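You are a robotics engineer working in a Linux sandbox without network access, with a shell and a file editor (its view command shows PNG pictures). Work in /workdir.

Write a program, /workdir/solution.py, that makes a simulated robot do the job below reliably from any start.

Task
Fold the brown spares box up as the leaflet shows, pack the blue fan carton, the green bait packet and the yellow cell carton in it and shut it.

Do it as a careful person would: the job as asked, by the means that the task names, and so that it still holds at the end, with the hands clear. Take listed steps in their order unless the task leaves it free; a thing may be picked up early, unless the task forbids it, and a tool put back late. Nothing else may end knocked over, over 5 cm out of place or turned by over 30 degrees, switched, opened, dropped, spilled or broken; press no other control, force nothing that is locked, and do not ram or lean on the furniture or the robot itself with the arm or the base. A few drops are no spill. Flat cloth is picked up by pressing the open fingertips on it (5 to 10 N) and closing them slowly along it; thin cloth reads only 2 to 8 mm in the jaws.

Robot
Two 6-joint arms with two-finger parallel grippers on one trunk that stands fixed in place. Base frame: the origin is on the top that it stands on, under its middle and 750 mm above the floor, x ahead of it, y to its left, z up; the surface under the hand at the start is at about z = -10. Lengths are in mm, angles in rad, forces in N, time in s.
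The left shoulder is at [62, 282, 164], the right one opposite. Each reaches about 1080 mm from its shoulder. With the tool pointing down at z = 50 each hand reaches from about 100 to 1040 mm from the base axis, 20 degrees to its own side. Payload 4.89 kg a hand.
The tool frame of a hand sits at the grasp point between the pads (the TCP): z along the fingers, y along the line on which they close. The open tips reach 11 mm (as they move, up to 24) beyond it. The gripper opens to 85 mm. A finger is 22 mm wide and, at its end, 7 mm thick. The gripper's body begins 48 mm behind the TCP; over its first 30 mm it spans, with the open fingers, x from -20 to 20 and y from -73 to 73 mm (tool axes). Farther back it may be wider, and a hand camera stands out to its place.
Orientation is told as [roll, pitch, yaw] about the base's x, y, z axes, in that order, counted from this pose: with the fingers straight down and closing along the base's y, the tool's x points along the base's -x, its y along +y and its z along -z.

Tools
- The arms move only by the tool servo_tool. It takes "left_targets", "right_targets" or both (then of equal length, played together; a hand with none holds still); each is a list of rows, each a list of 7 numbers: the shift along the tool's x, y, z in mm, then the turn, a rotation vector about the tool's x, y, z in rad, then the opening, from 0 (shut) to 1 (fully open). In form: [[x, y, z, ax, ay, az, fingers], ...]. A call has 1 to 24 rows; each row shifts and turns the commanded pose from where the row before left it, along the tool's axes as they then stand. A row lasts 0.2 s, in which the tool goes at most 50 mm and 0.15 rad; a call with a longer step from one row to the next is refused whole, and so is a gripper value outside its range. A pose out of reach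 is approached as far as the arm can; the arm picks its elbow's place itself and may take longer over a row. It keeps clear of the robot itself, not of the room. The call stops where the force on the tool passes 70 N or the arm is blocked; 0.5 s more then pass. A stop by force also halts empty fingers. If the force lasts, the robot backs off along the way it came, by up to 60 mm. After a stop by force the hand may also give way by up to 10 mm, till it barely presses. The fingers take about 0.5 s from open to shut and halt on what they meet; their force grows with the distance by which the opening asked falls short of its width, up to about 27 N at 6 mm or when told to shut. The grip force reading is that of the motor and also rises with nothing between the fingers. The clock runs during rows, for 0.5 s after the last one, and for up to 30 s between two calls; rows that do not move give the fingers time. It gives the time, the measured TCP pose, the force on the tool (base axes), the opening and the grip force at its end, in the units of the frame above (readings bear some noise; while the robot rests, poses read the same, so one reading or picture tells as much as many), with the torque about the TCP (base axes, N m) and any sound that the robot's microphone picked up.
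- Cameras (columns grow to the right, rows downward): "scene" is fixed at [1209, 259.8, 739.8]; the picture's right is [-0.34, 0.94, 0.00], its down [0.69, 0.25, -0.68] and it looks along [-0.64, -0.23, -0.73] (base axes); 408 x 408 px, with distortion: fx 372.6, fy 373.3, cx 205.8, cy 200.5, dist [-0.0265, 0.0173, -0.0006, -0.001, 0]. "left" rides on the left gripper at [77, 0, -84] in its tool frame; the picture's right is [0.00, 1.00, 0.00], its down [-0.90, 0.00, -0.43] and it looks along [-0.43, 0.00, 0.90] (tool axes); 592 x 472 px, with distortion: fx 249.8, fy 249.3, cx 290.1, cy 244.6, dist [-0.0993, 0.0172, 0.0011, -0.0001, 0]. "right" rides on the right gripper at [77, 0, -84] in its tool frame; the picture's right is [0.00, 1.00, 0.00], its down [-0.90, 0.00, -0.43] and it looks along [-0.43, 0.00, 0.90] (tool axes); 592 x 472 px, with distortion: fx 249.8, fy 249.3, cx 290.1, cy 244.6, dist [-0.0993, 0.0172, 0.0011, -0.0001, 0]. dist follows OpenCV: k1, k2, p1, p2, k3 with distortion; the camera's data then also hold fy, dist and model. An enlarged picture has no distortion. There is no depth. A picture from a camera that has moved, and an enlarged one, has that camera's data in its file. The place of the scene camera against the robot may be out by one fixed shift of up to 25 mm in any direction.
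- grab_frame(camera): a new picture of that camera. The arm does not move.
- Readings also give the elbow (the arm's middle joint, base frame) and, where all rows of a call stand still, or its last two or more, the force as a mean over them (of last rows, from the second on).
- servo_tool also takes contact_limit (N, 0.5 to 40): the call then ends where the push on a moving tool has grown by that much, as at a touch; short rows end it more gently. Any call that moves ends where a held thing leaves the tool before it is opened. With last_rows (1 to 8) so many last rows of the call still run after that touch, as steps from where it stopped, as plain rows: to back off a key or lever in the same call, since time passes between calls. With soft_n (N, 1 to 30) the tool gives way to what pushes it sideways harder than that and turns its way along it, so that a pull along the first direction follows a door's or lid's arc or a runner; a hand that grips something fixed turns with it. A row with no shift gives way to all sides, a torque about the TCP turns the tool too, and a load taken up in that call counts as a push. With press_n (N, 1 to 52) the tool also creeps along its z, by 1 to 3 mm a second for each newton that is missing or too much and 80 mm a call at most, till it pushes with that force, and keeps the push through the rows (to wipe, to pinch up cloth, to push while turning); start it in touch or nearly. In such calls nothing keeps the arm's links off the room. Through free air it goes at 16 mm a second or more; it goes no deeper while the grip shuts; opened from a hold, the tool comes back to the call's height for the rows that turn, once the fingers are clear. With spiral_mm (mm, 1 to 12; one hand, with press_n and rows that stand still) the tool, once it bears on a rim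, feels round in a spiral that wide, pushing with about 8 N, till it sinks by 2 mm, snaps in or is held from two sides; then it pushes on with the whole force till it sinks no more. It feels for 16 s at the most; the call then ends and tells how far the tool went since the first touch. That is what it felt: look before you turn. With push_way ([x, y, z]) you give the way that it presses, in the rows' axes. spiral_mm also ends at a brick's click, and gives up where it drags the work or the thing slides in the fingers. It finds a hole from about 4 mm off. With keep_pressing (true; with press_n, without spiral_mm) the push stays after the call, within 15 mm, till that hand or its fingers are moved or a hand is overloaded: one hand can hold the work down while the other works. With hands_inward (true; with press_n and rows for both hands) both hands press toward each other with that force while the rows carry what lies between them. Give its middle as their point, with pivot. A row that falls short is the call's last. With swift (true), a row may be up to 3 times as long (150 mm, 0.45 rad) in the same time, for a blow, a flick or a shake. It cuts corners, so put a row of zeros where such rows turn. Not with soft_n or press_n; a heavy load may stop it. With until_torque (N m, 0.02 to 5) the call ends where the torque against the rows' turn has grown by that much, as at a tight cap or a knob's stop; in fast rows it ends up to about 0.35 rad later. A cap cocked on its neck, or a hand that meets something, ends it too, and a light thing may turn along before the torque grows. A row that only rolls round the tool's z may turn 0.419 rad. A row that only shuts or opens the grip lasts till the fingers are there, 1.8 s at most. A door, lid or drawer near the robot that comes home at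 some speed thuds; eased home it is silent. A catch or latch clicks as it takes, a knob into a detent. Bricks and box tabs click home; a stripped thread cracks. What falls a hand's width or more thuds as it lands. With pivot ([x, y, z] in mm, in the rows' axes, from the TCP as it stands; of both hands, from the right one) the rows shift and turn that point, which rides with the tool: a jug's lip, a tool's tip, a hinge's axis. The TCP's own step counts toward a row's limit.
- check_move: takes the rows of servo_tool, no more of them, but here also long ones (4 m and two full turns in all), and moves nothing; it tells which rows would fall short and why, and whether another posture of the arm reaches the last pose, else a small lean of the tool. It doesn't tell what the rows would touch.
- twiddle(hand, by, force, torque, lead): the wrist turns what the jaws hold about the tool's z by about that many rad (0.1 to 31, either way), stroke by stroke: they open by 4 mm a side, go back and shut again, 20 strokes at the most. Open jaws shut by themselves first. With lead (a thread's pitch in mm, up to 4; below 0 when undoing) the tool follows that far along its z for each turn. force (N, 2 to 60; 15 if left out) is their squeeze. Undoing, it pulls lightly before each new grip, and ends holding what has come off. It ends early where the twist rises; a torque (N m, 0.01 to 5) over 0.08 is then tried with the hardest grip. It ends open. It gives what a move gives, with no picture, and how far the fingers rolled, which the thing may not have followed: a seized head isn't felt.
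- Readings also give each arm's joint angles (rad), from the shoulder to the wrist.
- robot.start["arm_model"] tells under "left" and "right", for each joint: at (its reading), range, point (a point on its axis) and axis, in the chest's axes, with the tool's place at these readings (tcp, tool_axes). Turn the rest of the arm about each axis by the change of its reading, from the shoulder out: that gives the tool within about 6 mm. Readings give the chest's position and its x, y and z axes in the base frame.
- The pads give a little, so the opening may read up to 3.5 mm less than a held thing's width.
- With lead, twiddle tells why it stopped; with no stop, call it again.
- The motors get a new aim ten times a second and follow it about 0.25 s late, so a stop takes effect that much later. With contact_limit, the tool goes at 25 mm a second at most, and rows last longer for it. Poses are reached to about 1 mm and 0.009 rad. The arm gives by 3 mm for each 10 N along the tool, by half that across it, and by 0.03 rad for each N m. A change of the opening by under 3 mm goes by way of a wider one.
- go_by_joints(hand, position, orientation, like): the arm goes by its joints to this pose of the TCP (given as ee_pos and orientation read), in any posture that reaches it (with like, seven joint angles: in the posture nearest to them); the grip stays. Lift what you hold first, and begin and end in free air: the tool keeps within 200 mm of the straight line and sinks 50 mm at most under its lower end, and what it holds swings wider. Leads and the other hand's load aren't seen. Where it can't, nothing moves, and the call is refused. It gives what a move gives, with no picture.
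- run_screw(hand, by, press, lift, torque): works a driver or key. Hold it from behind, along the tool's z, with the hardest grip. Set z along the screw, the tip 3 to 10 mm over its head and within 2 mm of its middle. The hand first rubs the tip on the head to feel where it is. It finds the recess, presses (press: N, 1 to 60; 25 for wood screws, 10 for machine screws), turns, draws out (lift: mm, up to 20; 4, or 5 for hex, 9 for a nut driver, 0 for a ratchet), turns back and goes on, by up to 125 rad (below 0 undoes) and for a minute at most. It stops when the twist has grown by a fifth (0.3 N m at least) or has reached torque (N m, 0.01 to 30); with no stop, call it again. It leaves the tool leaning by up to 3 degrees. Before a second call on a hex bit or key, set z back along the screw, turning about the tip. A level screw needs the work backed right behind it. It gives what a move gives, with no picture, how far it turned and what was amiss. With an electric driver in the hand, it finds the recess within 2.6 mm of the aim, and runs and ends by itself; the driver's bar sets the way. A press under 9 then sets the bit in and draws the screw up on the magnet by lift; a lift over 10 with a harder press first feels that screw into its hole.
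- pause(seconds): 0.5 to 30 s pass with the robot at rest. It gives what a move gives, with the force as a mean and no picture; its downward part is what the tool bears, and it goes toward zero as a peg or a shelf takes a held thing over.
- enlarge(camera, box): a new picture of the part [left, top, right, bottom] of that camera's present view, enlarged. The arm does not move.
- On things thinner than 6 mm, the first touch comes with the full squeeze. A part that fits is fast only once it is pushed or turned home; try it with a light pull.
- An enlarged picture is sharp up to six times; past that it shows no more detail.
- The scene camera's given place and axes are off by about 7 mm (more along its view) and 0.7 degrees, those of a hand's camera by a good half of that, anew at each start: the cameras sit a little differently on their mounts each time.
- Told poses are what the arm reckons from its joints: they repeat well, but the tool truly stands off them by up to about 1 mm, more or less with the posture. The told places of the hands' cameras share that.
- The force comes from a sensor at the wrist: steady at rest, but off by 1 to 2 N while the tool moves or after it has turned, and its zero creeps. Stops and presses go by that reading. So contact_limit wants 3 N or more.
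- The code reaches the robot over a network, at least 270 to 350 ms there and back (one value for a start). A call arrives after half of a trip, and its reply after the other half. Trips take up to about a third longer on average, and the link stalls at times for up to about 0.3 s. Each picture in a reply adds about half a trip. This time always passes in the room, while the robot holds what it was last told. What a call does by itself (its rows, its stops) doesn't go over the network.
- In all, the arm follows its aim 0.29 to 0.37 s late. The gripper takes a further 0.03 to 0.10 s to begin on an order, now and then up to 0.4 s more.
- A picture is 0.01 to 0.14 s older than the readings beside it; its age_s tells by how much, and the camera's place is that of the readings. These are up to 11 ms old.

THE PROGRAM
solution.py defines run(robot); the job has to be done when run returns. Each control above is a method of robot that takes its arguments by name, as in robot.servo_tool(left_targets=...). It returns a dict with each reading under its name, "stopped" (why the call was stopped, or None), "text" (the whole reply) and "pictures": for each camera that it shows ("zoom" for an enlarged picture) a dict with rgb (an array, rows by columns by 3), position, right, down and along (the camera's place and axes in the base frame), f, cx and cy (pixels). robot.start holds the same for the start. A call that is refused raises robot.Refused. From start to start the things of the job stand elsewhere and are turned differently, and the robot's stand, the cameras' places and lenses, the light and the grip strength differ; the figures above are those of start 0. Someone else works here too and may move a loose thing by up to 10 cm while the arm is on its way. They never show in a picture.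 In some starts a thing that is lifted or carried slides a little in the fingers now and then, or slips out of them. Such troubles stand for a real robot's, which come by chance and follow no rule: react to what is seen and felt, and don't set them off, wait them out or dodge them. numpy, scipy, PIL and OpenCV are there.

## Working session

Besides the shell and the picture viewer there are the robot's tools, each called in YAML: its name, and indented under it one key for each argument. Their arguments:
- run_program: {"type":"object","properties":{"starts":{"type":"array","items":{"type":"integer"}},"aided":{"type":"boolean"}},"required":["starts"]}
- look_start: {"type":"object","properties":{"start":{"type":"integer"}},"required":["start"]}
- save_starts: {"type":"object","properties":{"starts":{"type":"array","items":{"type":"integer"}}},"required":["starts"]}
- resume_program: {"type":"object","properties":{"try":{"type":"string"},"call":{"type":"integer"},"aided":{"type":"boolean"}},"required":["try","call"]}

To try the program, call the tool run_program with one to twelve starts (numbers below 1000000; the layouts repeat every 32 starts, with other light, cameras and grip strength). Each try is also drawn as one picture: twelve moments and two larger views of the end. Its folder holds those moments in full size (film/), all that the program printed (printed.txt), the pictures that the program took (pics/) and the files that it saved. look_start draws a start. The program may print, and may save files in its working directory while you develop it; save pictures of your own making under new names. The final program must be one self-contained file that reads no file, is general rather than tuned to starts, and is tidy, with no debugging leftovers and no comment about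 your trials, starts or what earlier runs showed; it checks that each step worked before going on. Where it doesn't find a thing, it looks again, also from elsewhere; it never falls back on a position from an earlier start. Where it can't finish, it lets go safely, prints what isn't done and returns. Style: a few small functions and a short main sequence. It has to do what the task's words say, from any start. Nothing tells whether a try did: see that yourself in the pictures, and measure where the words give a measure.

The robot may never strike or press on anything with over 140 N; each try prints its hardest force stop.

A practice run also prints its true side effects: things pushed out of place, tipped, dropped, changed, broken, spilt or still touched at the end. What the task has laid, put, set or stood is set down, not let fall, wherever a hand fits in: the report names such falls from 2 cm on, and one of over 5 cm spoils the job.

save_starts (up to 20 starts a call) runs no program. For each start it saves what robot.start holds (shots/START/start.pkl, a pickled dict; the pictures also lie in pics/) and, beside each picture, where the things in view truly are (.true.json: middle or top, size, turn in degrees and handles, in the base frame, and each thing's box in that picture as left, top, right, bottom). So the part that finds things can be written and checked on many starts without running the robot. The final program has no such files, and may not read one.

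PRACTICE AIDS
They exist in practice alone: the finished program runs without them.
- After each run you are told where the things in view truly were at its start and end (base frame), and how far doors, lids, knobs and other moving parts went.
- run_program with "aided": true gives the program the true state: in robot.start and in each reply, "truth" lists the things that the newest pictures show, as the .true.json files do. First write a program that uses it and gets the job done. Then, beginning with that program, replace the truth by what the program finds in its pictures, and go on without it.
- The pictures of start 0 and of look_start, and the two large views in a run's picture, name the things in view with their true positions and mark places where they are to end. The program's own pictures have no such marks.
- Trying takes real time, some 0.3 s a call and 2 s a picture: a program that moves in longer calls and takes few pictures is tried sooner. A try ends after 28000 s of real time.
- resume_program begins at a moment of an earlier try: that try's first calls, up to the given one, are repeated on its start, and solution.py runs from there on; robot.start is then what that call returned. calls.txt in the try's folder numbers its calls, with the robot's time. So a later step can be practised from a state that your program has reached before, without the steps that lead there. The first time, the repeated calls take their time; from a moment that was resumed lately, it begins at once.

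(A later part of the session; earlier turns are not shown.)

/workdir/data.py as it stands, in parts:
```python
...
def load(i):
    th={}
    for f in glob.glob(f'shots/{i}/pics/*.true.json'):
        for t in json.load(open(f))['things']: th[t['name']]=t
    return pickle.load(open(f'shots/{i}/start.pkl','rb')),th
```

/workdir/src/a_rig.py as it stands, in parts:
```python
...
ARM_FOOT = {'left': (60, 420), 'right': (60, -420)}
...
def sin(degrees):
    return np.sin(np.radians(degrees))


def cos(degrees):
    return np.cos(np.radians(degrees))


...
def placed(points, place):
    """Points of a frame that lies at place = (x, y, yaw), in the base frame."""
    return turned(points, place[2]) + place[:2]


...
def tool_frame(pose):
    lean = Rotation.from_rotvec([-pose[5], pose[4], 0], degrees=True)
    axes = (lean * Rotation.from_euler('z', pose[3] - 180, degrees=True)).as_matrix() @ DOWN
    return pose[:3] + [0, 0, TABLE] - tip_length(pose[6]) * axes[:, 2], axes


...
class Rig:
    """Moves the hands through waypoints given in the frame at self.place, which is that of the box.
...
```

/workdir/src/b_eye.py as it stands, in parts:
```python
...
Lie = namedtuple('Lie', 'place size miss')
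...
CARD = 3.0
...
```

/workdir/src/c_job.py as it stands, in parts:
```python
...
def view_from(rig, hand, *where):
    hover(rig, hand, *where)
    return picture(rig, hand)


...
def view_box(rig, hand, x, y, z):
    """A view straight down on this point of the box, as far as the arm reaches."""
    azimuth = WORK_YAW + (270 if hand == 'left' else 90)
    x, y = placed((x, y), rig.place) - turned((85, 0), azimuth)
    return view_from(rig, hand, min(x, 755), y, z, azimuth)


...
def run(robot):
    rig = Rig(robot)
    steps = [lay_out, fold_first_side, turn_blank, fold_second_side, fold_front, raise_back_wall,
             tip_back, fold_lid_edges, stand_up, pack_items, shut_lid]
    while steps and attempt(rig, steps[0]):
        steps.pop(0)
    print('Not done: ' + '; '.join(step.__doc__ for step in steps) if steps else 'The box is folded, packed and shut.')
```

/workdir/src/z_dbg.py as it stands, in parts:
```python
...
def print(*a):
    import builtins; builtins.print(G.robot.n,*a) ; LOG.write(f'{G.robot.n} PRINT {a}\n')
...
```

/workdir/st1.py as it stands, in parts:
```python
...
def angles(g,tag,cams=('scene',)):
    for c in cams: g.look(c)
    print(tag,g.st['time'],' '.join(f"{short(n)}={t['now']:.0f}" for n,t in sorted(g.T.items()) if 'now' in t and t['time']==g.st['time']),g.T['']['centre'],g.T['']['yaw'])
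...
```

```bash
cd /workdir && cat src/c_job.py
```

```text
# A tint is a test on the logarithms of red, green and blue, which makes it the same in any brightness.
Item = namedtuple('Item', 'name size tint spot')
ITEMS = (Item('blue fan carton', (54, 54, 18), lambda r, g, b: (b - g > 0.2) & (b - r > 0.35), (-33, -16)),
         Item('green bait packet', (40, 56, 17), lambda r, g, b: (g - r > 0.18) & (g - b > 0.13), (28, 27)),
         Item('yellow cell carton', (38, 46, 20), lambda r, g, b: (3 * g - 2 * r - b > 0.25) & (r - b > 0.55), (37, -20)))
INSIDE, OUTSIDE = (160, 104), (166, 126)
BOARD = 12
LIFT = 53
WORK_YAW = -20
HOME = np.array([730, 130, WORK_YAW])
BLANK_CORNERS = np.concatenate([flat[:, :2] for _, flat in PANELS.values()])
STANDBY = {'left': (560, 400, 250), 'right': (480, -100, 340)}
LOOKOUTS = (400, 0, 280, 30), (400, 40, 280, 270), (740, 120, 250, 250), (600, 60, 280, 60), (330, 100, 280, 90)
UPRIGHT = to(lean_x=0, lean_y=0)
BACK_WALL_REST = 46


def hover(rig, hand, x, y, z, azimuth, tilt=25):
    """Brings the open hand over a point of the table; at a tilt of 25 its camera looks straight down."""
    lean_x, lean_y = turned((-tilt, 0), azimuth)
    out, height = rig.aim[hand][0], max(rig.aim[hand][2], 70)
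    rise = max(z - height, 0)
    with rig.frame(0, 0, 0):
        # The hand draws back as it rises, for the arm reaches less far up there.
        rig.move(hand, to(z=height), to(x=min(out, max(out - 0.6 * rise, 560)), z=height + rise),
                 to(x=x, y=y, spin=azimuth, lean_x=lean_x, lean_y=lean_y, gap=85), to(z=z))


def stand_by(rig, hand):
    """Takes the hand to a place from which its way to the box is clear of the leaflet."""
    hover(rig, hand, *STANDBY[hand], 180, 0)


def make_room(rig):
    hover(rig, 'right', 380, -400, 340, 180, 0)


def picture(rig, hand):
    return View(rig.robot.grab_frame(camera=hand)['pictures'][hand], rig.mounts[hand])


def view_from(rig, hand, *where):
    hover(rig, hand, *where)
    return picture(rig, hand)


def survey(rig, hand):
    """Views the flat blank from three sides, which tells both where it lies and how the camera sits on the hand."""
    mount, flat = rig.mounts[hand], visible_pieces(PANELS, {}, np.array([0, 0, 300]))

    def model(values):
        mount[:] = values[3:]
        return [(view, flat, values[:3]) for view in views]
    for x, y in tries('the flat box is not found', ((720, 30), (740, 0), (670, 60))):
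        mount[:] = 0
        views = [view_from(rig, hand, x, y, *pose) for pose in ((270, 60, 25), (150, 180, 0), (180, 290, 25))]
        guess = np.r_[views[0].search(flat, np.array([x, y, 0]), 180, 180), mount]
        values, match = fit(model, guess, [20, 20, 5, 4, 4, 8, 0.6, 0.6, 0.6], (14, 10, 6, 4, 3, 3))
        if match > 0.15:
            rig.place = values[:3]
            return


def view_box(rig, hand, x, y, z):
    """A view straight down on this point of the box, as far as the arm reaches."""
    azimuth = WORK_YAW + (270 if hand == 'left' else 90)
    x, y = placed((x, y), rig.place) - turned((85, 0), azimuth)
    return view_from(rig, hand, min(x, 755), y, z, azimuth)


def look(rig, hand='left', y=0, shapes=({},)):
    """Finds the box anew, wherever it has been pushed and whichever of these shapes it has. Gives the view."""
    for x, z in tries('the box is not found again', ((0, 180), (-50, 220), (-20, 160))):
        view, fits = view_box(rig, hand, x, y, z), []
        for angles in ({**rig.angles, **shape} for shape in shapes):
            pieces = view.steady_pieces(angles, rig.place)
            fits += [(*view.locate(pieces, guess), angles) for guess in (rig.place, view.search(pieces, rig.place, 120, 24))]
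        place, match, angles = max(fits, key=lambda found: found[1])
        if match > 0.15:
            rig.place, rig.angles = place, angles
            return view


def crease(rig, name, least, fold, hand='left', y=0):
    """Folds a panel of the held box till it is seen to stay bent by at least so many degrees."""
    attempts = tries(f'the {name} does not stay folded')
    while rig.angles.get(name, 0) < least:
        next(attempts)
        rig.angles[name] = least - 1
        fold()
        view = view_box(rig, hand, 0, y, 180)
        if name != 'flap':
            rig.place = view.locate(view.steady_pieces(rig.angles, rig.place), rig.place)[0]
        rig.angles[name] = min(view.bend(name, rig.angles, rig.place), least + 11)


def press(rig, hand, depth):
    """Bears on the card under the shut fingers; the arm yields outward, so the aim is drawn in."""
    pose = rig.local(rig.aim[hand])
    out = turned(rig.aim[hand][:2] - ARM_FOOT[hand], -rig.place[2])
    x, y = (pose['x'], pose['y']) - 0.2 * depth * out / np.linalg.norm(out)
    touch = CARD + 11 * sin(np.hypot(pose['lean_x'], pose['lean_y']))
    rig.move(hand, to(z=touch + 8))
    rig.move(hand, to(z=touch), to(x=x, y=y, z=touch - depth), step=4, rest=1)


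def hold(rig, hand, x, y, azimuth, lean, twist=0, z=110):
    """Pins the card to the table, with the wrist leaning out of the other hand's way."""
    rig.move(hand, to(x=x, y=y, z=z, spin=azimuth + twist, lean_x=lean * cos(azimuth), lean_y=lean * sin(azimuth), gap=0))
    press(rig, hand, 24)


def front_grip(tipped):
    """The pinch on the front wall while the box is tipped back by so many degrees."""
    y, z = turned((-119.9, 17.5), -tipped) + (61.6, 1.5)
    return to(x=0, y=y, z=z, spin=180, lean_x=0, lean_y=tipped)


def drawn_back(grip):
    return to(grip, y=grip['y'] + 92 * sin(grip['lean_y']), z=grip['z'] + 92 * cos(grip['lean_y']), gap=45)


def pinch(rig, hand, grip):
    rig.move(hand, drawn_back(grip), grip)
    rig.move(hand, to(gap=24), to(gap=13), to(gap=0), rest=3)
    if not 1.5 < rig.pose(hand)['gap'] < 13:
        raise Unfinished('the wall is not between the fingers')


def let_go(rig, hand):
    rig.move(hand, to(gap=13), to(gap=24), to(gap=40), rest=3)
    rig.move(hand, drawn_back(rig.local(rig.aim[hand])))


def slide(rig, hand, grip, *places):
    """Slides the box through these places by the wall that the hand has pinched."""
    for place in places:
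        rig.place = np.array(place, float)
        rig.move(hand, grip, step=15)


def outward(yaw):
    """The azimuth of that side of the blank which is turned away from the right arm."""
    return (yaw - WORK_YAW) % 180 + WORK_YAW


def berth(rig, yaw):
    """Where the blank, at this yaw, is in reach of both hands and clear of the things and the leaflet."""
    farthest = np.interp(outward(yaw), (-20, 10, 45), (765, 785, 840))
    x = np.clip(rig.clear_from - turned(BLANK_CORNERS, yaw)[:, 0].min(), HOME[0], farthest)
    return np.array([x, 65 + 69 * abs(cos(yaw)), yaw])


def drag_to_berth(rig):
    for _ in tries('the flat box does not slide', range(6)):
        goal = berth(rig, rig.place[2])
        x, y = 1.15 * (goal - rig.place)[:2]
        if np.hypot(x, y) < 15:
            return
        with rig.subframe(0, 20, -rig.place[2]):
            rig.move('left', to(x=0, y=0, z=80, spin=0, lean_x=-10, lean_y=0, gap=0))
            press(rig, 'left', 8)
            rig.move('left', to(x=0.6 * max(x, 0), y=0.3 * y), to(x=x, y=y), step=10, rest=1)
        rig.place = goal
        look(rig)


def lift_edge(rig, hand, length, spin, bite=5.5, rise=1, top=45):
    """In a frame with y on the crease and x along the panel: pushes on the free edge and swings it up.

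    Gives the x at which the finger's side would be over the crease, as felt at the edge.
    """
    rig.move(hand, to(x=length + 20, y=0, z=75, spin=spin, lean_x=-5, lean_y=0, gap=0), to(z=8, lean_x=-2))
    rig.move(hand, to(z=-2), to(UPRIGHT, x=length + 7.5, z=-4), step=3, rest=1)
    felt, reach = rig.pose(hand)['x'] - length, length - bite
    rig.move(hand, *[to(x=felt + reach * cos(a), z=rise * reach * sin(a) - 1) for a in np.arange(-170 / length, top, 150 / length)])
    return felt


def fold_over(rig, hinge, length, bite, way, seconds):
    """Lifts a panel by its edge and holds it bent past the angle at which it is to rest."""
    with rig.subframe(*hinge):
        felt = lift_edge(rig, 'left', length, 180 * (abs(wrap(rig.place[2] - 110)) > 90), bite)
        rig.move('left', *[to(x=felt + x, z=z) for x, z in way], step=5, rest=1)
        rig.wait(seconds)
        rig.move('left', to(x=felt + max(way[-1][0], -10), z=length - 5), to(x=felt + 10, z=length), to(x=felt + 30, z=80), step=8)


def fold_side(rig, s, y):
    way = (22, 36), (0, 36), (-14, 35), (-27, 29), (-35, 17)
    for end in ('front', 'back'):
        rig.angles.setdefault(f'{SIDES[s]} {end} ear', -25)
    crease(rig, f'{SIDES[s]} side', 78, lambda: fold_over(rig, (81.5 * s, y, 90 - 90 * s), 45, 5.5, way, 8))


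def turn_ear(rig, hand, s, end, angle, lean):
    """Sweeps the ear at this side and end of the box inward by the angle."""
    def beside(a):
        off = 1.5 + 11 * abs(sin(a)) + 9 * abs(cos(a))
        return to(x=s * (82 - 36 * sin(a) + off * cos(a)), y=end * (58.3 + 36 * cos(a) + off * sin(a)))
    rig.move(hand, to(x=124 * s, y=48 * end, z=70, spin=90 * end, lean_x=lean[0] * s, lean_y=lean[1], gap=0), to(z=7 + abs(lean[1]) / 5))
    rig.move(hand, *map(beside, np.linspace(-20, angle, 9)), step=8)
    rig.wait(4)
    rig.move(hand, *map(beside, np.linspace(angle, 50, 5)), to(z=70), step=15)


def lay_out(rig):
    """bring the flat box within reach"""
    make_room(rig)
    rig.clear_from = max(find_item(rig, item).place[0] for item in ITEMS) + 85
    survey(rig, 'left')
    drag_to_berth(rig)
    stand_by(rig, 'left')
    survey(rig, 'right')


def fold_first_side(rig):
    """fold up the first side"""
    hover(rig, 'right', 600, -40, 200, 230, 0)
    out = outward(rig.place[2])
    s, azimuth = round(cos(out - rig.place[2])), (250 if out < 40 else max(215, out + 100)) - rig.place[2]
    hold(rig, 'right', 42 * cos(azimuth), 42 * sin(azimuth), azimuth, 25)
    look(rig)
    fold_side(rig, s, -10 * sin(azimuth))


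def turn_blank(rig):
    """turn the box by that side"""
    make_room(rig)
    s = max(SIDES, key=lambda s: rig.angles.get(f'{SIDES[s]} side', 0))
    for _ in tries('the box does not follow the hand'):
        look(rig)
        turn = wrap(rig.place[2] - WORK_YAW)
        if abs(turn) < 5 and np.linalg.norm((berth(rig, WORK_YAW) - rig.place)[:2]) < 12:
            return
        grip = to(UPRIGHT, x=81.5 * s, y=0, z=14, spin=90 if abs(wrap(WORK_YAW + turn / 2 - 75)) < 90 else 270)
        pinch(rig, 'left', grip)
        slide(rig, 'left', grip, *[berth(rig, WORK_YAW + a) for a in np.linspace(turn, 0, 7)])
        let_go(rig, 'left')


def fold_second_side(rig):
    """fold up the second side and turn in the back ears"""
    stand_by(rig, 'right')
    hold(rig, 'right', 0, -42, 270, 25)
    look(rig)
    for s in SIDES:
        fold_side(rig, s, 10)
    for s, side in SIDES.items():
        crease(rig, f'{side} back ear', 48, lambda: turn_ear(rig, 'left', s, 1, 110, (0, 22)))


def roll_front_over(rig):
    """A first lift sets the crease of the wall's top; then the finger gets under the edge and rolls the wall over the ears."""
    way = (90, 2), (85, 14), (78, 26), (68, 34), (57, 39), (45, 42), (30, 53), (15, 59), (0, 62), (-15, 61), (-26, 57), (-31, 50), (-31, 43)
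    with rig.subframe(0, -61.6, -90):
        felt = lift_edge(rig, 'right', 93.4, 0, rise=0.88, top=40)
        rig.move('right', to(x=felt + 88, z=28), to(x=felt + 98, z=13), to(z=2), step=6)
        rig.move('right', *[to(x=felt + x, z=z) for x, z in way], step=4, rest=2)


def jaws(outer, inner, z, lean=0):
    """The waypoint with the fingertips at these two y, the inner one at this height."""
    gap = (inner - outer) / cos(lean)
    return to(y=(outer + inner) / 2, z=z - gap / 2 * sin(lean), lean_y=-lean, gap=gap)


def squeeze_front(rig):
    """Straddles the wall and squeezes the inner wall against it, rising so that the tabs do not jam on the floor."""
    for waypoint in (to(spin=180), jaws(-56, -38, 43), jaws(-84, -37, 43), jaws(-84, -37, 43, 14), jaws(-63, -30, 43, 16),
                     jaws(-63, -30, 34, 10), jaws(-63, -31, 26, 4), jaws(-63, -36, 20)):
        rig.move('right', waypoint, step=3)
    for _ in tries('the inner wall does not close', range(5)):
        rig.move('right', jaws(-63, -41, 15), jaws(-63, -45, 16), jaws(-63, -49, 17), to(y=-58.3, z=18, gap=0), to(z=22), step=1.5, rest=5)
        if 5 < rig.pose('right')['gap'] < 11.5:
            return
        rig.move('right', to(gap=24), to(gap=30), rest=3)


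def lock_front(rig):
    """Strokes the squeezed wall down with an eased grip, so that the tabs click into their slots, then presses on its top."""
    rig.move('right', to(z=18, gap=6.5), rest=2)
    rig.move('right', to(y=-62.7, z=-2), step=2, rest=2)
    rig.move('right', to(y=-59, z=8, gap=14), to(gap=24), to(y=-58.3, gap=30), rest=3)
    rig.move('right', to(z=60), to(z=58, gap=0), step=15, rest=3)
    rig.move('right', to(z=48), to(y=-60.7, z=36), step=3, rest=15)
    rig.move('right', to(y=-58.3, z=50), to(z=70), step=6)
    if not rig.clicks:
        raise Unfinished('the tabs of the front wall do not click home')


def fold_front(rig):
    """turn in the front ears and lock the front wall over them"""
    rig.move('right', to(z=max(110, rig.aim['right'][2])), to(UPRIGHT, x=0, y=-120, z=130, spin=270))
    hold(rig, 'left', 0, 32, 90, 30)
    look(rig, 'right')
    for s, side in SIDES.items():
        crease(rig, f'{side} front ear', 70, lambda: turn_ear(rig, 'right', s, -1, 140, (-12, -4)), 'right')
    rig.angles['front wall'], rig.clicks = 45, 0
    roll_front_over(rig)
    squeeze_front(rig)
    lock_front(rig)
    rig.angles.update(dict.fromkeys(('left side', 'right side', 'front wall', 'wall top', 'inner wall'), 90))
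    rig.move('left', to(z=110), to(y=130))


def swing_lid_up(rig):
    """Gets a finger under the lid, which reaches over the table's edge, and swings it up with the back wall."""
    def corner(x, z):
        return to(x=x + 5.5, z=z - 9.5)
    with rig.subframe(0, 61.6, 90):
        rig.move('left', to(corner(215, 70), y=0, spin=0, lean_x=60, lean_y=0, gap=0), corner(212, -15), corner(190, -48), corner(143, -48))
        idle = rig.force('left')
        for a in (0, 15, 30, 45, 60, 75, 90, 100):
            rig.move('left', corner(143 * cos(a), 143 * sin(a)), step=10)
            if np.linalg.norm(rig.force('left') - idle) > 12:
                raise Unfinished('the back wall is stuck')
        rig.wait(8)
        rig.move('left', *[corner(143 * cos(a), 143 * sin(a)) for a in (80, 60, 40)], corner(200, 80), to(z=200), step=15)


def raise_back_wall(rig):
    """set the back ears square and raise the back wall behind them"""
    look(rig, 'right')
    pinch(rig, 'right', front_grip(0))
    slide(rig, 'right', front_grip(0), HOME)
    look(rig)
    for s, side in SIDES.items():
        crease(rig, f'{side} back ear', 84, lambda: turn_ear(rig, 'left', s, 1, 158, (0, 22)))
    rig.angles['back wall'] = BACK_WALL_REST
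    swing_lid_up(rig)
    let_go(rig, 'right')
    if look(rig, 'right', 40).slope('back wall', ['left wing', 'right wing', 'flap'], rig.angles, rig.place) < 38:
        raise Unfinished('the back wall does not stay up')


def rocked_place(angle):
    return HOME - [0, 110 * angle / BACK_WALL_REST, 0]


def rock(rig, goal):
    """Tips the box about its back edge to this angle, sliding it so that the lid comes down on the table."""
    stand_by(rig, 'right')
    for _ in tries('the box does not stay as it is put'):
        look(rig, y=70, shapes=[{'base': angle, 'back wall': BACK_WALL_REST - angle} for angle in (0, BACK_WALL_REST)])
        start = rig.angles['base']
        if start == goal and np.linalg.norm(rig.place - rocked_place(goal)) < 12:
            return
        pinch(rig, 'left', front_grip(start))
        for angle in np.linspace(start, goal, 7)[1:]:
            slide(rig, 'left', front_grip(angle), rocked_place(angle))
        let_go(rig, 'left')


def tip_back(rig):
    """tip the box back onto its lid"""
    rock(rig, BACK_WALL_REST)


def fold_lid_edges(rig):
    """fold the lid's wings and flap"""
    look(rig, y=110)
    hold(rig, 'right', 0, 135, 270, 28, twist=-90, z=150)
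    way = (18, 29), (0, 29), (-12, 28), (-24, 22), (-32, 14), (-36, 12)
    for s, side in SIDES.items():
        crease(rig, f'{side} wing', 84, lambda: fold_over(rig, (77 * s, 185, 90 - 90 * s), 37, 6.5, way, 8), y=175)
    # The flap is bent less: its spring against the front wall is what keeps the lid shut.
    crease(rig, 'flap', 44, lambda: fold_over(rig, (0, 219.8, 90), 36.2, 6.5, ((18, 27), (0, 27), (-6, 27)), 0.5), y=290)
    rig.move('right', to(z=150))


def stand_up(rig):
    """stand the box up again"""
    rock(rig, 0)


def find_item(rig, item):
    for where in tries(f'the {item.name} is not found', LOOKOUTS):
        lie = view_from(rig, 'left', *where).spot(item, BOARD)
        if lie:
            return lie


def rim(place, size):
    return placed(strokes(SQUARE * size[:2]).mean(1), place)


def freest(lie, obstacles):
    """The lie told so that the fingers close along its y: on the ends, unless the sides have more room."""
    def room(choice):
        fingers = placed(SQUARE * (22, choice.size[1] + 16), choice.place)
        return min(np.linalg.norm(fingers[:, None] - obstacles, axis=2).min(), 12)
    a, b, c = lie.size
    return max(lie, Lie(lie.place + [0, 0, 90], (b, a, c), lie.miss), key=room)


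def lower(rig):
    """Lowers the left hand till it touches. Gives the height reached."""
    rig.move('left', to(z=0), step=3, contact_limit=5)
    return rig.pose('left')['z']


def holding(rig):
    return rig.pose('left')['gap'] > rig.aim['left'][6] + 4


def pick(rig, item, lie, obstacles):
    """Lines the hand up over the item, wherever it is seen, and lifts it. Gives its size as gripped, or None."""
    for slack in tries(f'the hand does not get over the {item.name}', np.linspace(1.5, 7, 12)):
        grip = freest(lie, obstacles)
        view = view_from(rig, 'left', *grip.place[:2], 70, (grip.place[2] - 35) % 180 + 35, 0)
        lie = view.spot(item, BOARD)
        if not lie:
            return None
        off = lie.place - grip.place
        if np.hypot(*off[:2]) < slack and abs(wrap(off[2], 90)) < 2 * slack:
            break
    with rig.frame(*lie.place):
        rig.move('left', to(x=0, y=0, z=52, gap=grip.size[1] + 10), rest=2)
    floor = lower(rig)
    with rig.frame(*(view.spot(item, floor) or lie).place):
        rig.move('left', to(x=0, y=0, z=floor + 5))
    rig.move('left', to(z=floor + 3, gap=8), rest=3)
    rig.move('left', to(z=floor + 3 + LIFT))
    return grip.size


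def set_down(rig, highest=np.inf):
    """Lowers the held item and lets it go, unless it comes to rest too high up."""
    height = lower(rig)
    if height < highest:
        rig.move('left', to(z=height + 2, gap=rig.pose('left')['gap'] + 4.5), rest=4)
    rig.move('left', to(z=height + LIFT), step=15)


def carry(rig, item, size):
    """Takes the held item in over the front wall. What cannot go to its spot as gripped is laid flat before the box."""
    before_box = to(x=item.spot[0], y=-130, spin=90)
    if size[2] == item.size[2] and abs(rig.pose('left')['gap'] - item.size[1]) < 4:
        rig.move('left', before_box, to(y=item.spot[1]))
        if holding(rig):
            set_down(rig, 19)
    if holding(rig):
        # Leaning toward its thin side makes a thing that stood on edge settle flat.
        lean_x, lean_y = (35 * (side == item.size[2]) for side in (size[1], size[0]))
        rig.move('left', to(before_box, spin=270), to(lean_x=-lean_x, lean_y=lean_y))
        set_down(rig)


def next_item(rig, lies):
    """The first item not yet flat on its spot; one that fell in or by the box goes first, for it may cover another."""
    ranks = {}
    for item, lie in lies.items():
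        at = turned((lie.place - rig.place)[:2], -rig.place[2]) if lie else np.full(2, np.inf)
        if abs(at - item.spot).max() > 6.5 or lie.size != item.size:
            ranks[item] = lie.miss if abs(at).max() < 120 else np.inf
    return min(ranks, key=ranks.get, default=None)


def pack_items(rig):
    """pack the three things"""
    make_room(rig)
    for _ in tries('they do not all lie in the box', range(12)):
        view = look(rig, y=-70)
        lies = {item: view.spot(item, CARD) for item in ITEMS}
        item = next_item(rig, lies)
        if not item:
            return
        lie = lies.pop(item) or find_item(rig, item)
        obstacles = [rim(rig.place, size) for size in (INSIDE, OUTSIDE)] + [rim(*other[:2]) for other in lies.values() if other]
        size = pick(rig, item, lie, np.concatenate(obstacles))
        if size and holding(rig):
            carry(rig, item, size)


def low_finger(y, z, lean):
    """The waypoint with the lower of the open fingertips so far behind and above the box's back edge."""
    return to(y=61.6 + y - 42.5 * cos(lean), z=z + 42.5 * sin(lean), lean_y=lean)


def high_finger(y, z):
    return low_finger(y + 85 * cos(55), z - 85 * sin(55), 55)


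def bend_lid_over(rig):
    """The left hand's open jaws bear on the lid and the back wall while the right hand steadies the front wall."""
    rig.move('left', to(high_finger(190, 220), x=0, spin=180, lean_x=0, gap=85), high_finger(190, 90))
    stand_by(rig, 'right')
    rig.move('right', to(x=0, y=-65, z=110, spin=270, lean_x=0, lean_y=-27, gap=0), to(z=53))
    rig.move('right', to(z=45), to(y=-67, z=36), step=4, rest=1)
    rig.move('left', high_finger(105, 85), high_finger(65, 110), high_finger(25, 120), high_finger(-15, 118),
             low_finger(-1, 36, 55), low_finger(0, 28, 50), low_finger(1, 24, 46), step=6)
    rig.wait(8)
    rig.move('right', to(z=50), step=4)


def tuck_flap_in(rig):
    """The right hand guides the flap behind the front wall as the left lowers the lid, then presses the lid flush."""
    rig.move('right', to(y=-100, z=60), to(y=-95, z=80, lean_y=-5))
    rig.move('right', to(y=-79, z=79), to(y=-73, z=68), to(y=-67, z=57), to(y=-62, z=50), to(z=43), step=3)
    for z, lean in ((18, 40), (16, 35), (16, 31), (16, 29)):
        rig.move('left', low_finger(1, z, lean), step=4)
    rig.move('right', to(z=50), to(y=-66, z=60), to(z=82), to(y=-55.5), to(z=42), step=4)
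    rig.wait(8)
    rig.move('left', low_finger(10, 22, 25), step=3)
    rig.move('left', low_finger(60, 70, 45), to(z=180), step=10)
    rig.move('right', to(z=56), step=4)
    rig.wait(10)


def shut_lid(rig):
    """shut the lid"""
    bend_lid_over(rig)
    tuck_flap_in(rig)
    rig.angles.update({'back wall': 90, 'lid': 89, 'flap': 89})
    above, aside = look(rig, 'right', -40), view_box(rig, 'right', -170, -40, 180)
    if any(above.spot(item, CARD) is not None for item in ITEMS) or aside.slope('lid', ['lid'], rig.angles, rig.place) < 83:
        raise Unfinished('the lid does not stay shut')


def withdraw(rig):
    """Lets go of whatever the hands press or pinch and takes them up and away."""
    for hand in ARM_FOOT:
        with suppress(Unfinished):
            pose = rig.pose(hand)
            if 1.5 < pose['gap'] < 70:
                rig.move(hand, to(z=pose['z'] + 1, gap=pose['gap'] + 15), rest=4)
            rig.move(hand, to(z=max(pose['z'], 170)), step=15)
        with suppress(Unfinished):
            stand_by(rig, hand)


def attempt(rig, step):
    for _ in range(2):
        try:
            step(rig)
            return True
        except (Unfinished, rig.robot.Refused) as trouble:
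            print(f'Could not {step.__doc__}: {trouble}.')
            withdraw(rig)
    return False


def run(robot):
    rig = Rig(robot)
    steps = [lay_out, fold_first_side, turn_blank, fold_second_side, fold_front, raise_back_wall,
             tip_back, fold_lid_edges, stand_up, pack_items, shut_lid]
    while steps and attempt(rig, steps[0]):
        steps.pop(0)
    print('Not done: ' + '; '.join(step.__doc__ for step in steps) if steps else 'The box is folded, packed and shut.')
```

```bash
cd /workdir && ls runs/071_start1089 && cat runs/071_start1089/printed.txt | tail -20; grep -n -i "reach" runs/071_start1089/log.txt runs/071_start1035/log.txt | head; cat src/z_dbg.py; cat mk.py
```

```text
at_fold_first_side.pkl
at_fold_front.pkl
at_fold_second_side.pkl
at_lay_out.pkl
at_raise_back_wall.pkl
at_turn_blank.pkl
calls.txt
film
film.png
log.txt
pics
printed.txt
shots.pkl
solution.py
188 Could not set the back ears square and raise the back wall behind them: a move fell short: out of reach.
213 Could not set the back ears square and raise the back wall behind them: a move fell short: out of reach.
218 Not done: set the back ears square and raise the back wall behind them; tip the box back onto its lid; fold the lid's wings and flap; stand the box up again; pack the three things; shut the lid
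runs/071_start1089/log.txt:153:  ! 188 ['left hand out of reach, approached as far as the arm can: row 4 (row 4: joint 3 at its end (1 is at the should']
runs/071_start1089/log.txt:155:188 PRINT ('Could not set the back ears square and raise the back wall behind them: a move fell short: out of reach.',)
runs/071_start1089/log.txt:177:  ! 213 ['left hand out of reach, approached as far as the arm can: row 4 (row 4: joint 3 at its end (1 is at the should']
runs/071_start1089/log.txt:179:213 PRINT ('Could not set the back ears square and raise the back wall behind them: a move fell short: out of reach.',)
runs/071_start1035/log.txt:146:  ! 178 ['left hand out of reach, approached as far as the arm can: row 4 (row 4: joint 3 at its end (1 is at the should']
runs/071_start1035/log.txt:148:178 PRINT ('Could not set the back ears square and raise the back wall behind them: a move fell short: out of reach.',)


import pickle,sys,time as _t
np.set_printoptions(suppress=True,precision=1,linewidth=200)
LOG=open('log.txt','w'); SHOTS=[]
def log(*a): print(*a,file=LOG,flush=True)
class Spy:
    def __init__(s,robot): s.r=robot; s.start=robot.start; s.Refused=robot.Refused; s.T={}; s.t=robot.start.get('time',0); s.n=0; s.take(robot.start)
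    def take(s,r):
        s.t=r.get('time',s.t)
        for t in r.get('truth') or []: s.T[t['name'].replace('brown spares box','').strip()]=dict(t,time=s.t)
    def __getattr__(s,n):
        def f(**kw):
            r=getattr(s.r,n)(**kw); s.n+=1; s.take(r)
            if n in('servo_tool','pause'):
                odd=[l[:110] for l in r['text'].split('\n') if not l.startswith(('time','left_','right_','chest','left joints','right joints','stops so'))]
                if odd: log('  !',s.n,odd)
            return r
        return f
def short(n): return ''.join(w[0] for w in n.split())
LAST={}
def tplace(g):
    T=g.robot.T
    if '' not in T: return g.place
    if T['']['time']<T.get('inside',T[''])['time']: return np.r_[T['inside']['top'][:2]-turned((0,1.7),T['inside']['yaw']),T['inside']['yaw']]
    return np.array([*T['']['centre'][:2],T['']['yaw']])
def show(g,tag,h):
    T=g.robot.T; p=g.pose(h); A={short(n):round(t['now']) for n,t in T.items() if 'now' in t}
    if '' in T: A['box']=(*map(int,tplace(g)),T['']['tilt'])
    for i in ITEMS:
        if i.name in T: A[i.name[:3]]=(*map(int,T[i.name]['centre']),int(T[i.name]['yaw']),T[i.name]['tilt'])
    ch={k:v for k,v in A.items() if k not in LAST or np.abs(np.subtract(v,LAST[k])).max()>1}; LAST.update(ch)
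    log(f"{g.robot.n} {tag} {h[0]}({p['x']:.1f} {p['y']:.1f} {p['z']:.1f}) g{p['gap']:.0f} F{np.linalg.norm(g.force(h)):.0f}",*[f'{k}={v}'.replace(' ','') for k,v in ch.items()])
_move=Rig.move
def move(g,h,*a,**k):
    try: return _move(g,h,*a,**k)
    finally: show(g,sys._getframe(1).f_code.co_name,h)
Rig.move=move
_picture,_look,_survey,_fit,_bend,_spot,_attempt,_run=picture,look,survey,fit,View.bend,View.spot,attempt,run
G=None; Q=[]
def picture(rig,hand):
    p=rig.robot.grab_frame(camera=hand)['pictures'][hand]
    SHOTS.append((sys._getframe(2).f_code.co_name,dict(p,hand=hand,rgb=cv2.imencode('.png',np.asarray(p['rgb'],np.uint8))[1],n=rig.robot.n,mount=rig.mounts[hand].copy(),angles=dict(rig.angles),place=rig.place.copy()),dict(rig.robot.T),rig.robot.t))
    return View(p,rig.mounts[hand])
def fit(*a):
    r=_fit(*a); Q.append(round(r[1],2)); return r
def err(g):
    e=g.place-tplace(g); e[2]=wrap(e[2]); q=' '.join(map(str,Q)); Q.clear(); return f'{g.place} err {e} q {q}'
def look(g,*a,**k):
    try: return _look(g,*a,**k)
    finally: log(g.robot.n,'LOOK',len(SHOTS)-1,err(g))
def survey(g,h):
    try: return _survey(g,h)
    finally: log(g.robot.n,'SURVEY',err(g),g.mounts[h])
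def bend(v,name,*a):
    r=_bend(v,name,*a); log(G.robot.n,'BEND',name,r,'true',G.robot.T.get(name.replace('flap','lid flap').replace('wing','lid wing'),{}).get('now')); return r
def spot(v,item,floor):
    r=_spot(v,item,floor); t=G.robot.T.get(item.name)
    log(G.robot.n,'SPOT',item.name[:3],*((r.place,r.size,round(r.miss,1),'box',turned(r.place[:2]-G.place[:2],-G.place[2])) if r else (None,)),*(('err',r.place[:2]-t['centre'][:2]) if t and r else ())); return r
_slope=View.slope
def slope(v,name,*a):
    r=_slope(v,name,*a); log(G.robot.n,'SLOPE',name,r,'true',G.robot.T.get(name,{}).get('now')); return r
View.bend,View.spot,View.slope=bend,spot,slope
def attempt(g,step):
    global G,FROM; G=g
    if FROM:
        if step.__name__!=FROM[0]: return True
        g.__dict__.update(pickle.loads(FROM[1])); FROM=None
    if step.__name__==UNTIL: return False
    log(g.robot.n,'STEP',step.__name__,round(g.robot.t),round(_t.time()-T0))
    pickle.dump({k:v for k,v in g.__dict__.items() if k not in('robot','state')},open(f'at_{step.__name__}.pkl','wb'))
    return _attempt(g,step)
def print(*a):
    import builtins; builtins.print(G.robot.n,*a) ; LOG.write(f'{G.robot.n} PRINT {a}\n')
def log(*a): LOG.write(' '.join(map(str,a))+'\n'); LOG.flush()
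def run(robot):
    global T0; T0=_t.time()
    try: _run(Spy(robot))
    finally: log('END',round(_t.time()-T0),LAST); pickle.dump(SHOTS,open('shots.pkl','wb'))
"""mk.py [final] | [until=STEP] [from=RUN:STEP]"""
import sys,py_compile,re
o=dict(a.split('=') if '=' in a else (a,1) for a in sys.argv[1:])
s=''.join(open(f'/workdir/src/{n}.py').read() for n in('a_rig','b_eye','c_job'))
if 'final' not in o:
    s+=open('/workdir/src/z_dbg.py').read()+f"UNTIL={o.get('until')!r}\nFROM=None\n"
    if 'from' in o:
        r,st=o['from'].split(':'); s+=f"FROM=({o.get('as',st)!r},{open(f'/workdir/runs/{r}/at_{st}.pkl','rb').read()!r})\n"
        print('resume call',re.search(r'(\d+) STEP '+st,open(f'/workdir/runs/{r}/log.txt').read())[1])
    if 'extra' in o: s+=open(o['extra']).read()
open('/workdir/solution.py','w').write(s); py_compile.compile('/workdir/solution.py',doraise=True); print('built',s.count('\n'))
```

```bash
cd /workdir && python mk.py final && sed -n 128,182p runs/071_start1089/log.txt | cut -c1-220; echo; sed -n 130,152p runs/071_start1035/log.txt | cut -c1-220; grep -n "^188\b\|^ *188" runs/071_start1089/calls.txt | cut -c1-900
```

```text
built 911
151 LOOK 22 [724.8 128.2 -20. ] err [-0.2 -0.8 -0. ] q 0.3 0.3 0.28 0.28
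152 pinch r(-0.4 -58.4 18.7) g45 F1
153 pinch r(-0.6 -58.5 19.1) g10 F1
154 slide r(-0.2 -59.0 19.0) g10 F1 box=(731,129,-20,0)
156 hover l(754.5 209.7 179.0) g85 F4
157 LOOK 23 [730.9 129.2 -20.5] err [-0.1  0.2 -0.5] q 0.26 0.26
159 turn_ear l(124.0 48.0 10.8) g0 F7
161 turn_ear l(55.8 30.6 10.7) g0 F7 rbe=159
163 turn_ear l(64.3 93.5 69.4) g0 F7 rbe=93
165 hover l(756.0 209.4 179.4) g85 F4
166 BEND right back ear 93 true 92.9
168 turn_ear l(-124.1 47.9 11.6) g0 F7
170 turn_ear l(-55.4 30.2 12.0) g0 F8 lbe=156
172 turn_ear l(-65.1 93.6 70.4) g0 F7 lbe=92
174 hover l(755.2 208.1 179.9) g85 F4
175 BEND left back ear 91 true 91.8
177 swing_lid_up l(149.4 -0.0 -57.1) g0 F7
178 swing_lid_up l(148.8 -0.0 -9.4) g0 F7 l=5
179 swing_lid_up l(144.4 -0.2 28.3) g0 F8 l=10 lf=2
180 swing_lid_up l(130.0 0.2 62.2) g0 F8 l=12
181 swing_lid_up l(107.5 -0.2 92.3) g0 F8
182 swing_lid_up l(77.4 -0.0 114.6) g0 F8
183 swing_lid_up l(42.6 -0.8 128.7) g0 F7
184 swing_lid_up l(5.7 -0.1 134.3) g0 F8 l=10
185 swing_lid_up l(-19.0 -0.2 131.4) g0 F8 l=14
  ! 188 ['left hand out of reach, approached as far as the arm can: row 4 (row 4: joint 3 at its end (1 is at the should']
188 swing_lid_up l(204.6 0.6 192.8) g0 F7 bw=47
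188 PRINT ('Could not set the back ears square and raise the back wall behind them: a move fell short: out of reach.',)
189 withdraw l(-1.0 266.1 192.6) g0 F7
190 hover l(559.9 399.6 248.5) g85 F1 l=1
191 withdraw r(-1.3 -58.1 20.2) g25 F1
192 withdraw r(-1.0 -58.0 169.9) g25 F1
193 hover r(480.6 -99.4 340.3) g85 F1
194 hover r(702.9 48.8 180.8) g85 F5
195 LOOK 26 [731.8 128.2 -20. ] err [ 0.8 -0.8 -0. ] q 0.24 0.24 0.24 0.24
196 pinch r(0.5 -58.7 19.2) g45 F1
197 pinch r(0.7 -58.7 19.5) g10 F1
198 slide r(0.5 -58.5 19.3) g10 F1 box=(728,131,-20,0)
199 hover l(754.5 209.6 180.1) g85 F4
200 LOOK 27 [730.3 130.7 -20.9] err [ 2.3 -0.3 -0.9] q 0.24 0.24
202 swing_lid_up l(149.0 -0.4 -56.8) g0 F7 bw=35 l=-2 lf=0
203 swing_lid_up l(149.0 -0.3 -9.5) g0 F7
204 swing_lid_up l(143.8 -0.2 27.5) g0 F7
205 swing_lid_up l(130.1 -0.3 62.1) g0 F7
206 swing_lid_up l(106.6 -0.1 91.7) g0 F7
207 swing_lid_up l(77.6 -0.2 114.3) g0 F7 l=1
208 swing_lid_up l(42.6 -0.2 128.9) g0 F8 l=3
209 swing_lid_up l(5.6 0.3 134.6) g0 F7 l=5
210 swing_lid_up l(-19.2 0.2 131.3) g0 F8 l=13
  ! 213 ['left hand out of reach, approached as far as the arm can: row 4 (row 4: joint 3 at its end (1 is at the should']
213 swing_lid_up l(204.1 1.6 191.2) g0 F8 bw=47
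213 PRINT ('Could not set the back ears square and raise the back wall behind them: a move fell short: out of reach.',)
214 withdraw l(-1.7 265.6 191.3) g0 F7
215 hover l(559.7 399.8 249.8) g85 F1 l=1
216 withdraw r(1.1 -59.2 20.8) g25 F1

155 hover l(755.3 210.8 180.1) g85 F9
156 BEND right back ear 91 true 91.8
158 turn_ear l(-123.6 48.5 11.1) g0 F13
160 turn_ear l(-54.7 30.7 12.0) g0 F13 lbe=153
162 turn_ear l(-64.0 93.9 70.9) g0 F14 lbe=89
164 hover l(755.1 210.9 179.4) g85 F9
165 BEND left back ear 87 true 89.4
167 swing_lid_up l(148.1 -1.0 -57.4) g0 F13
168 swing_lid_up l(148.3 -0.7 -9.9) g0 F13 l=4
169 swing_lid_up l(143.8 -0.5 27.2) g0 F14 lf=2 l=9
170 swing_lid_up l(129.7 -0.8 61.3) g0 F14 l=12
171 swing_lid_up l(107.1 -0.7 91.4) g0 F14 box=(731,130,-20,2)
172 swing_lid_up l(77.2 0.2 114.2) g0 F13
173 swing_lid_up l(42.7 -0.4 128.6) g0 F13
174 swing_lid_up l(5.7 -0.4 134.0) g0 F12 l=10
175 swing_lid_up l(-18.8 0.1 131.7) g0 F12 l=12
  ! 178 ['left hand out of reach, approached as far as the arm can: row 4 (row 4: joint 3 at its end (1 is at the should']
178 swing_lid_up l(204.3 0.5 192.7) g0 F13 bw=46 box=(731,130,-20,0)
178 PRINT ('Could not set the back ears square and raise the back wall behind them: a move fell short: out of reach.',)
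179 withdraw l(-0.8 265.9 192.8) g0 F13
180 hover l(560.2 400.6 249.1) g85 F1 l=1
181 withdraw r(-1.9 -60.3 20.2) g25 F1
182 withdraw r(-2.0 -60.0 170.6) g25 F2
188:188 616.9 s servo_tool
```

```bash
cd /workdir && cat data.py && python - <<'E'
import pickle,glob,numpy as np
np.set_printoptions(suppress=True,precision=3,linewidth=200)
s=pickle.load(open('shots/0/start.pkl','rb'))
print([k for k in s if k!='pictures'])
m=s['arm_model']
for h in m:
    print(h, type(m[h]))
    print(m[h])
for n in (0,1,2,3,1089,1035,1092,1036):
    s=pickle.load(open(f'shots/{n}/start.pkl','rb'))
    print(n,s.get('chest position'),s.get('chest axes'))
E
```

```text
import json,pickle,glob,os,numpy as np
IDS=[i for i in sorted(int(x) for x in os.listdir('shots')) if os.path.exists(f'shots/{i}/start.pkl')]
def load(i):
    th={}
    for f in glob.glob(f'shots/{i}/pics/*.true.json'):
        for t in json.load(open(f))['things']: th[t['name']]=t
    return pickle.load(open(f'shots/{i}/start.pkl','rb')),th
['stopped', 'text', 'time', 'left_ee_pos', 'left_orientation', 'left_wrist_force', 'left_moment', 'left_opening', 'left_grip_force', 'left_joint angles', 'left_elbow', 'right_ee_pos', 'right_orientation', 'right_wrist_force', 'right_moment', 'right_opening', 'right_grip_force', 'right_joint angles', 'right_elbow', 'chest position', 'chest axes', 'arm_model']
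left <class 'dict'>
{'at': [-0.01396, 0.17383, 0.0, 1.69646, 1.87082, 1.57062, -0.01396], 'range': [[-2.96706, 2.96706], [-1.65806, 1.95477], [0.0, 0.0], [0.03491, 2.86234], [-1.15192, 4.76475], [-2.96706, 2.96706], [-3.05433, 3.05433]], 'point': [[60.0, 420.0, 0.0], [61.9, 282.0, 0.0], [61.9, 282.0, 0.0], [133.6, 414.0, 418.6], [508.1, 419.3, 303.0], [509.9, 292.3, 303.0], [609.9, 293.7, 203.0]], 'axis': [[0.0, 0.0, -1.0], [-0.014, 0.9999, 0.0], [0.0, 0.0, 0.0], [-0.014, 0.9999, 0.0], [0.014, -0.9999, 0.0], [0.9999, 0.014, 0.0006], [-0.0006, 0.0002, 1.0]], 'slides': [False, False, False, False, False, False, False], 'tcp': [610.0, 293.6, 61.0], 'tool_axes': [[-1.0, -0.0001, -0.0006], [-0.0001, 1.0, -0.0002], [0.0006, -0.0002, -1.0]]}
right <class 'dict'>
{'at': [0.22375, 0.0562, 0.0, 1.58842, 1.64532, 1.56923, 0.22602], 'range': [[-2.96706, 2.96706], [-1.65806, 1.95477], [0.0, 0.0], [0.03491, 2.86234], [-1.15192, 4.76475], [-2.96706, 2.96706], [-3.05433, 3.05433]], 'point': [[60.0, -420.0, 0.0], [29.4, -285.4, 0.0], [29.4, -285.4, 0.0], [81.7, -407.9, 424.4], [462.9, -321.2, 395.5], [434.7, -197.3, 395.5], [532.3, -175.0, 295.6]], 'axis': [[0.0, 0.0, 1.0], [-0.2218, 0.9751, 0.0], [0.0, 0.0, 0.0], [-0.2218, 0.9751, 0.0], [0.2218, -0.9751, 0.0], [-0.9751, -0.2218, -0.0008], [0.0004, 0.0016, -1.0]], 'slides': [False, False, False, False, False, False, False], 'tcp': [532.3, -174.7, 153.5], 'tool_axes': [[-1.0, 0.0024, -0.0004], [0.0024, 1.0, 0.0016], [0.0004, 0.0016, -1.0]]}
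0 [0.0, -0.1, 163.9] [[1.0, -0.0002, 0.0], [0.0002, 1.0, 0.0], [0.0, 0.0, 1.0]]
1 [0.0, -0.2, 164.2] [[1.0, -0.0002, 0.0], [0.0002, 1.0, 0.0], [0.0, 0.0, 1.0]]
2 [0.1, 0.1, 164.1] [[1.0, -0.0002, 0.0], [0.0002, 1.0, 0.0], [0.0, 0.0, 1.0]]
3 [0.0, -0.2, 164.3] [[1.0, -0.0002, 0.0], [0.0002, 1.0, 0.0], [0.0, 0.0, 1.0]]
1089 [0.1, 0.1, 164.1] [[1.0, -0.0002, 0.0], [0.0002, 1.0, 0.0], [0.0, 0.0, 1.0]]
1035 [-0.1, -0.0, 164.1] [[1.0, -0.0002, 0.0], [0.0002, 1.0, 0.0], [0.0, 0.0, 1.0]]
1092 [-0.0, 0.1, 164.0] [[1.0, -0.0002, 0.0], [0.0002, 1.0, 0.0], [0.0, 0.0, 1.0]]
1036 [0.1, -0.1, 164.0] [[1.0, -0.0002, 0.0], [0.0002, 1.0, 0.0], [0.0, 0.0, 1.0]]
```

```bash
cd /workdir && python - <<'E'
from data import *
s,th=load(3)
for k,v in th.items():
    if 'box' in k and k!='brown spares box': continue
    print(k,{a:b for a,b in v.items() if a not in('box',)})
E
cat > dry.py <<'E'
"""Offline dry run: reach margins (mm of elbow stretch, deg of wrist limits) of every row, by calling function."""
import sys,collections,numpy as np
from data import load
src=''.join(open(f'src/{n}.py').read() for n in('a_rig','b_eye','c_job'))
exec(src)
def ik(hand,pose):
    p,ax=tool_frame(pose); z=ax[:,2]
    W=p-242*z-np.r_[ARM_FOOT[hand],164]
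    d=-127 if hand=='left' else 127
    r=np.hypot(*W[:2]); t=np.arctan2(W[1],W[0])-np.arcsin(d/r)
    n=np.array([-np.sin(t),np.cos(t),0]); u=np.array([np.cos(t),np.sin(t),0])
    a=np.cross(z,n); s=np.linalg.norm(a); a/=s
    P=W-100*a
    # wrist 3 angle: tool x against -a
    j6=np.degrees(np.arctan2(np.cross(-a,ax[:,0])@(-z),-a@ax[:,0]))
    return 816.9-np.hypot(P@u,P[2]),175-abs(j6),np.degrees(np.arcsin(min(s,1)))
REC=collections.defaultdict(list)
def where():
    f=sys._getframe(2); n=[]
    while f and f.f_code.co_name!='attempt':
        if f.f_code.co_name not in('move','<lambda>','<listcomp>','<genexpr>'): n.append(f.f_code.co_name)
        f=f.f_back
    return '/'.join(n[::-1])
def play(g,paths,opt):
    for h,p in paths.items():
        m=np.array([ik(h,q) for q in p]); REC[h[0]+' '+where()].append((*m.min(0),CUR,p[m[:,0].argmin()])); g.aim[h]=p[-1].copy()
    g.clicks=1
_meas=Rig.measured
def measured(g,h):
    if not hasattr(g,'aim'): return _meas(g,h)
    p=g.aim[h].copy()
    if p[6]==0: p[6]=10
    if p[6]==8: p[6]=HELD[0].size[1]
    return p
Rig.play,Rig.measured,Rig.wait,Rig.force=play,measured,lambda g,s:None,lambda g,h:np.zeros(3)
HELD=[None]
class V:
    def __init__(s,g): s.g=g
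    def steady_pieces(s,*a): return None
    def search(s,p,near,*a): return near
    def locate(s,p,guess):
        return guess+rng.uniform(-1,1,3)*JIT,.3
    def bend(s,*a): return 100
    def slope(s,*a): return 90
    def spot(s,item,floor):
        HELD[0]=item
        if sys._getframe(2).f_code.co_name=='shut_lid': return None
        if item in DONE: return Lie(np.r_[placed(item.spot,s.g.place),0],item.size,1)
        if floor==CARD: return None
        t=TH[item.name]; return Lie(np.r_[t['centre'][:2],t['yaw']],item.size,1)
def picture(g,h): return V(g)
def survey(g,h):
    for pose in ((270, 60, 25), (150, 180, 0), (180, 290, 25)): view_from(g,h,720,30,*pose)
    if h=='left': t=TH['brown spares box']; g.place=np.r_[t['centre'][:2],t['yaw']]
def look(g,hand='left',y=0,shapes=({},)):
    v=view_box(g,hand,0,y,180); g.place=v.locate(None,g.place)[0]
    if len(shapes)>1: g.angles.update(shapes[int(g.place[1]<75)])
    return v
_carry=carry
def carry(g,item,size):
    HELD[0]=item; _carry(g,item,size); DONE.add(item)
class R:
    Refused=KeyError
JIT=np.array([1,1,.3])*float(sys.argv[1])
_p=print
def print(*a):
    if 'folded, packed' not in a[0]: _p(CUR,*a)
for CUR in range(32):
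    rng=np.random.default_rng(CUR); r=R(); r.start,TH=load(CUR); DONE=set(); run(r)
np.set_printoptions(suppress=True,precision=0,linewidth=200)
rows=[(min(v,key=lambda x:x[0]),min(v,key=lambda x:x[1]),min(x[2] for x in v),k) for k,v in REC.items()]
for a,b,c,k in sorted(rows,key=lambda r:r[0][0]):
    if a[0]<45 or b[1]<15 or c<25: _p(f'{a[0]:5.0f} (L{a[3]}) j6 {b[1]:4.0f} (L{b[3]}) j5 {c:3.0f}',k,a[4])
E
time python dry.py 0
```

```text
brown spares box {'name': 'brown spares box', 'centre': [811.0, 56.0, -8.0], 'size': [163.0, 123.0, 3.0], 'yaw': -172.0, 'tilt': 0, 'foot_top_z': [-10.0, -7.0]}
blue fan carton {'name': 'blue fan carton', 'centre': [309.0, 42.0, 11.0], 'size': [54.0, 54.0, 18.0], 'yaw': -141.0, 'tilt': 0, 'foot_top_z': [2.0, 20.0]}
green bait packet {'name': 'green bait packet', 'centre': [366.0, -21.0, 11.0], 'size': [40.0, 56.0, 17.0], 'yaw': -137.0, 'tilt': 0, 'foot_top_z': [2.0, 19.0]}
yellow cell carton {'name': 'yellow cell carton', 'centre': [424.0, -83.0, 12.0], 'size': [38.0, 46.0, 20.0], 'yaw': -134.0, 'tilt': 0, 'foot_top_z': [2.0, 22.0]}Traceback (most recent call last):
  File "/workdir/dry.py", line 69, in <module>
    rng=np.random.default_rng(CUR); r=R(); r.start,TH=load(CUR); DONE=set(); run(r)
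                                                      ~~~~^^^^^
  File "/workdir/data.py", line 7, in load
    return pickle.load(open(f'shots/{i}/start.pkl','rb')),th
                       ~~~~^^^^^^^^^^^^^^^^^^^^^^^^^^^^^
FileNotFoundError: [Errno 2] No such file or directory: 'shots/13/start.pkl'

real	0m5.999s
user	0m5.709s
sys	0m0.207s
```

```bash
cd /workdir && sed -i 's/^from data import load/from data import load,IDS/; s/^for CUR in range(32):/LAY={i%32:i for i in IDS[::-1]}; _p(sorted(set(range(32))-set(LAY)))\nfor CUR in LAY.values():/' dry.py && time python dry.py 0
```

```text
[]
    0 (L10) j6   25 (L10) j5  40 l raise_back_wall/swing_lid_up [821. 381. 200.  70.  21.  56.   0.]
    0 (L10) j6   25 (L10) j5  46 l tip_back/rock/look/view_box/view_from/hover [821. 381. 200.  70.  21.  56.   0.]
   17 (L8) j6   59 (L9) j5  67 l fold_second_side/crease/turn_ear [898. 133.  70.  70.   8.  21.   0.]
   17 (L10) j6  103 (L10) j5  42 l shut_lid/bend_lid_over [824. 389. 185. 160.  19.  52.  85.]
   20 (L8) j6   25 (L17) j5  66 l fold_first_side/fold_side/crease/fold_over/lift_edge [940. 202.  75.  29.  -4.  -2.   0.]
   21 (L21) j6  108 (L10) j5  67 l fold_second_side/fold_side/crease/fold_over/lift_edge [906.  89.   8. 160.  -2.   1.   0.]
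   21 (L8) j6   26 (L17) j5  90 l fold_first_side/fold_side/crease/fold_over [916. 189.  80.  29.   0.   0.   0.]
   21 (L8) j6   26 (L17) j5  66 l fold_first_side/fold_side/crease/view_box/view_from/hover [916. 189.  80.  29.   0.   0.   0.]
   25 (L10) j6   67 (L10) j5  90 l fold_lid_edges/crease/fold_over [901. 155.  80. 160.   0.   0.   0.]
   25 (L10) j6   67 (L10) j5  68 l fold_lid_edges/crease/view_box/view_from/hover [901. 155.  80. 160.   0.   0.   0.]
   26 (L21) j6  166 (L8) j5  90 l fold_second_side/fold_side/crease/fold_over [880.  99.  80. 160.   0.   0.   0.]
   26 (L21) j6  108 (L10) j5  67 l fold_second_side/fold_side/crease/view_box/view_from/hover [880.  99.  80. 160.   0.   0.   0.]
   28 (L10) j6   67 (L10) j5  67 l fold_lid_edges/crease/fold_over/lift_edge [919. 148.   8. 160.  -2.   1.   0.]
   33 (L8) j6   41 (L30) j5  71 r fold_front/crease/turn_ear [865.  42.  70. 250. -13.   0.   0.]
   37 (L8) j6   89 (L28) j5  66 l turn_blank/pinch [886. 165. 106. 119.   0.   0.  45.]
   45 (L10) j6   32 (L10) j5  66 r lay_out/survey/view_from/hover [720.  30. 270. 180.   0.   0.  85.]
   57 (L8) j6    5 (L8) j5  70 l lay_out/drag_to_berth [829. -33.  80.   0. -10.   0.   0.]
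   57 (L8) j6   13 (L27) j5  84 l lay_out/drag_to_berth/press [829. -33.  80.   0. -10.   0.   0.]
  102 (L45) j6    5 (L8) j5  66 l lay_out/drag_to_berth/look/view_box/view_from/hover [841.  81.  70.   0. -10.   0.   0.]
real	0m12.711s
user	0m12.493s
sys	0m0.126s
```

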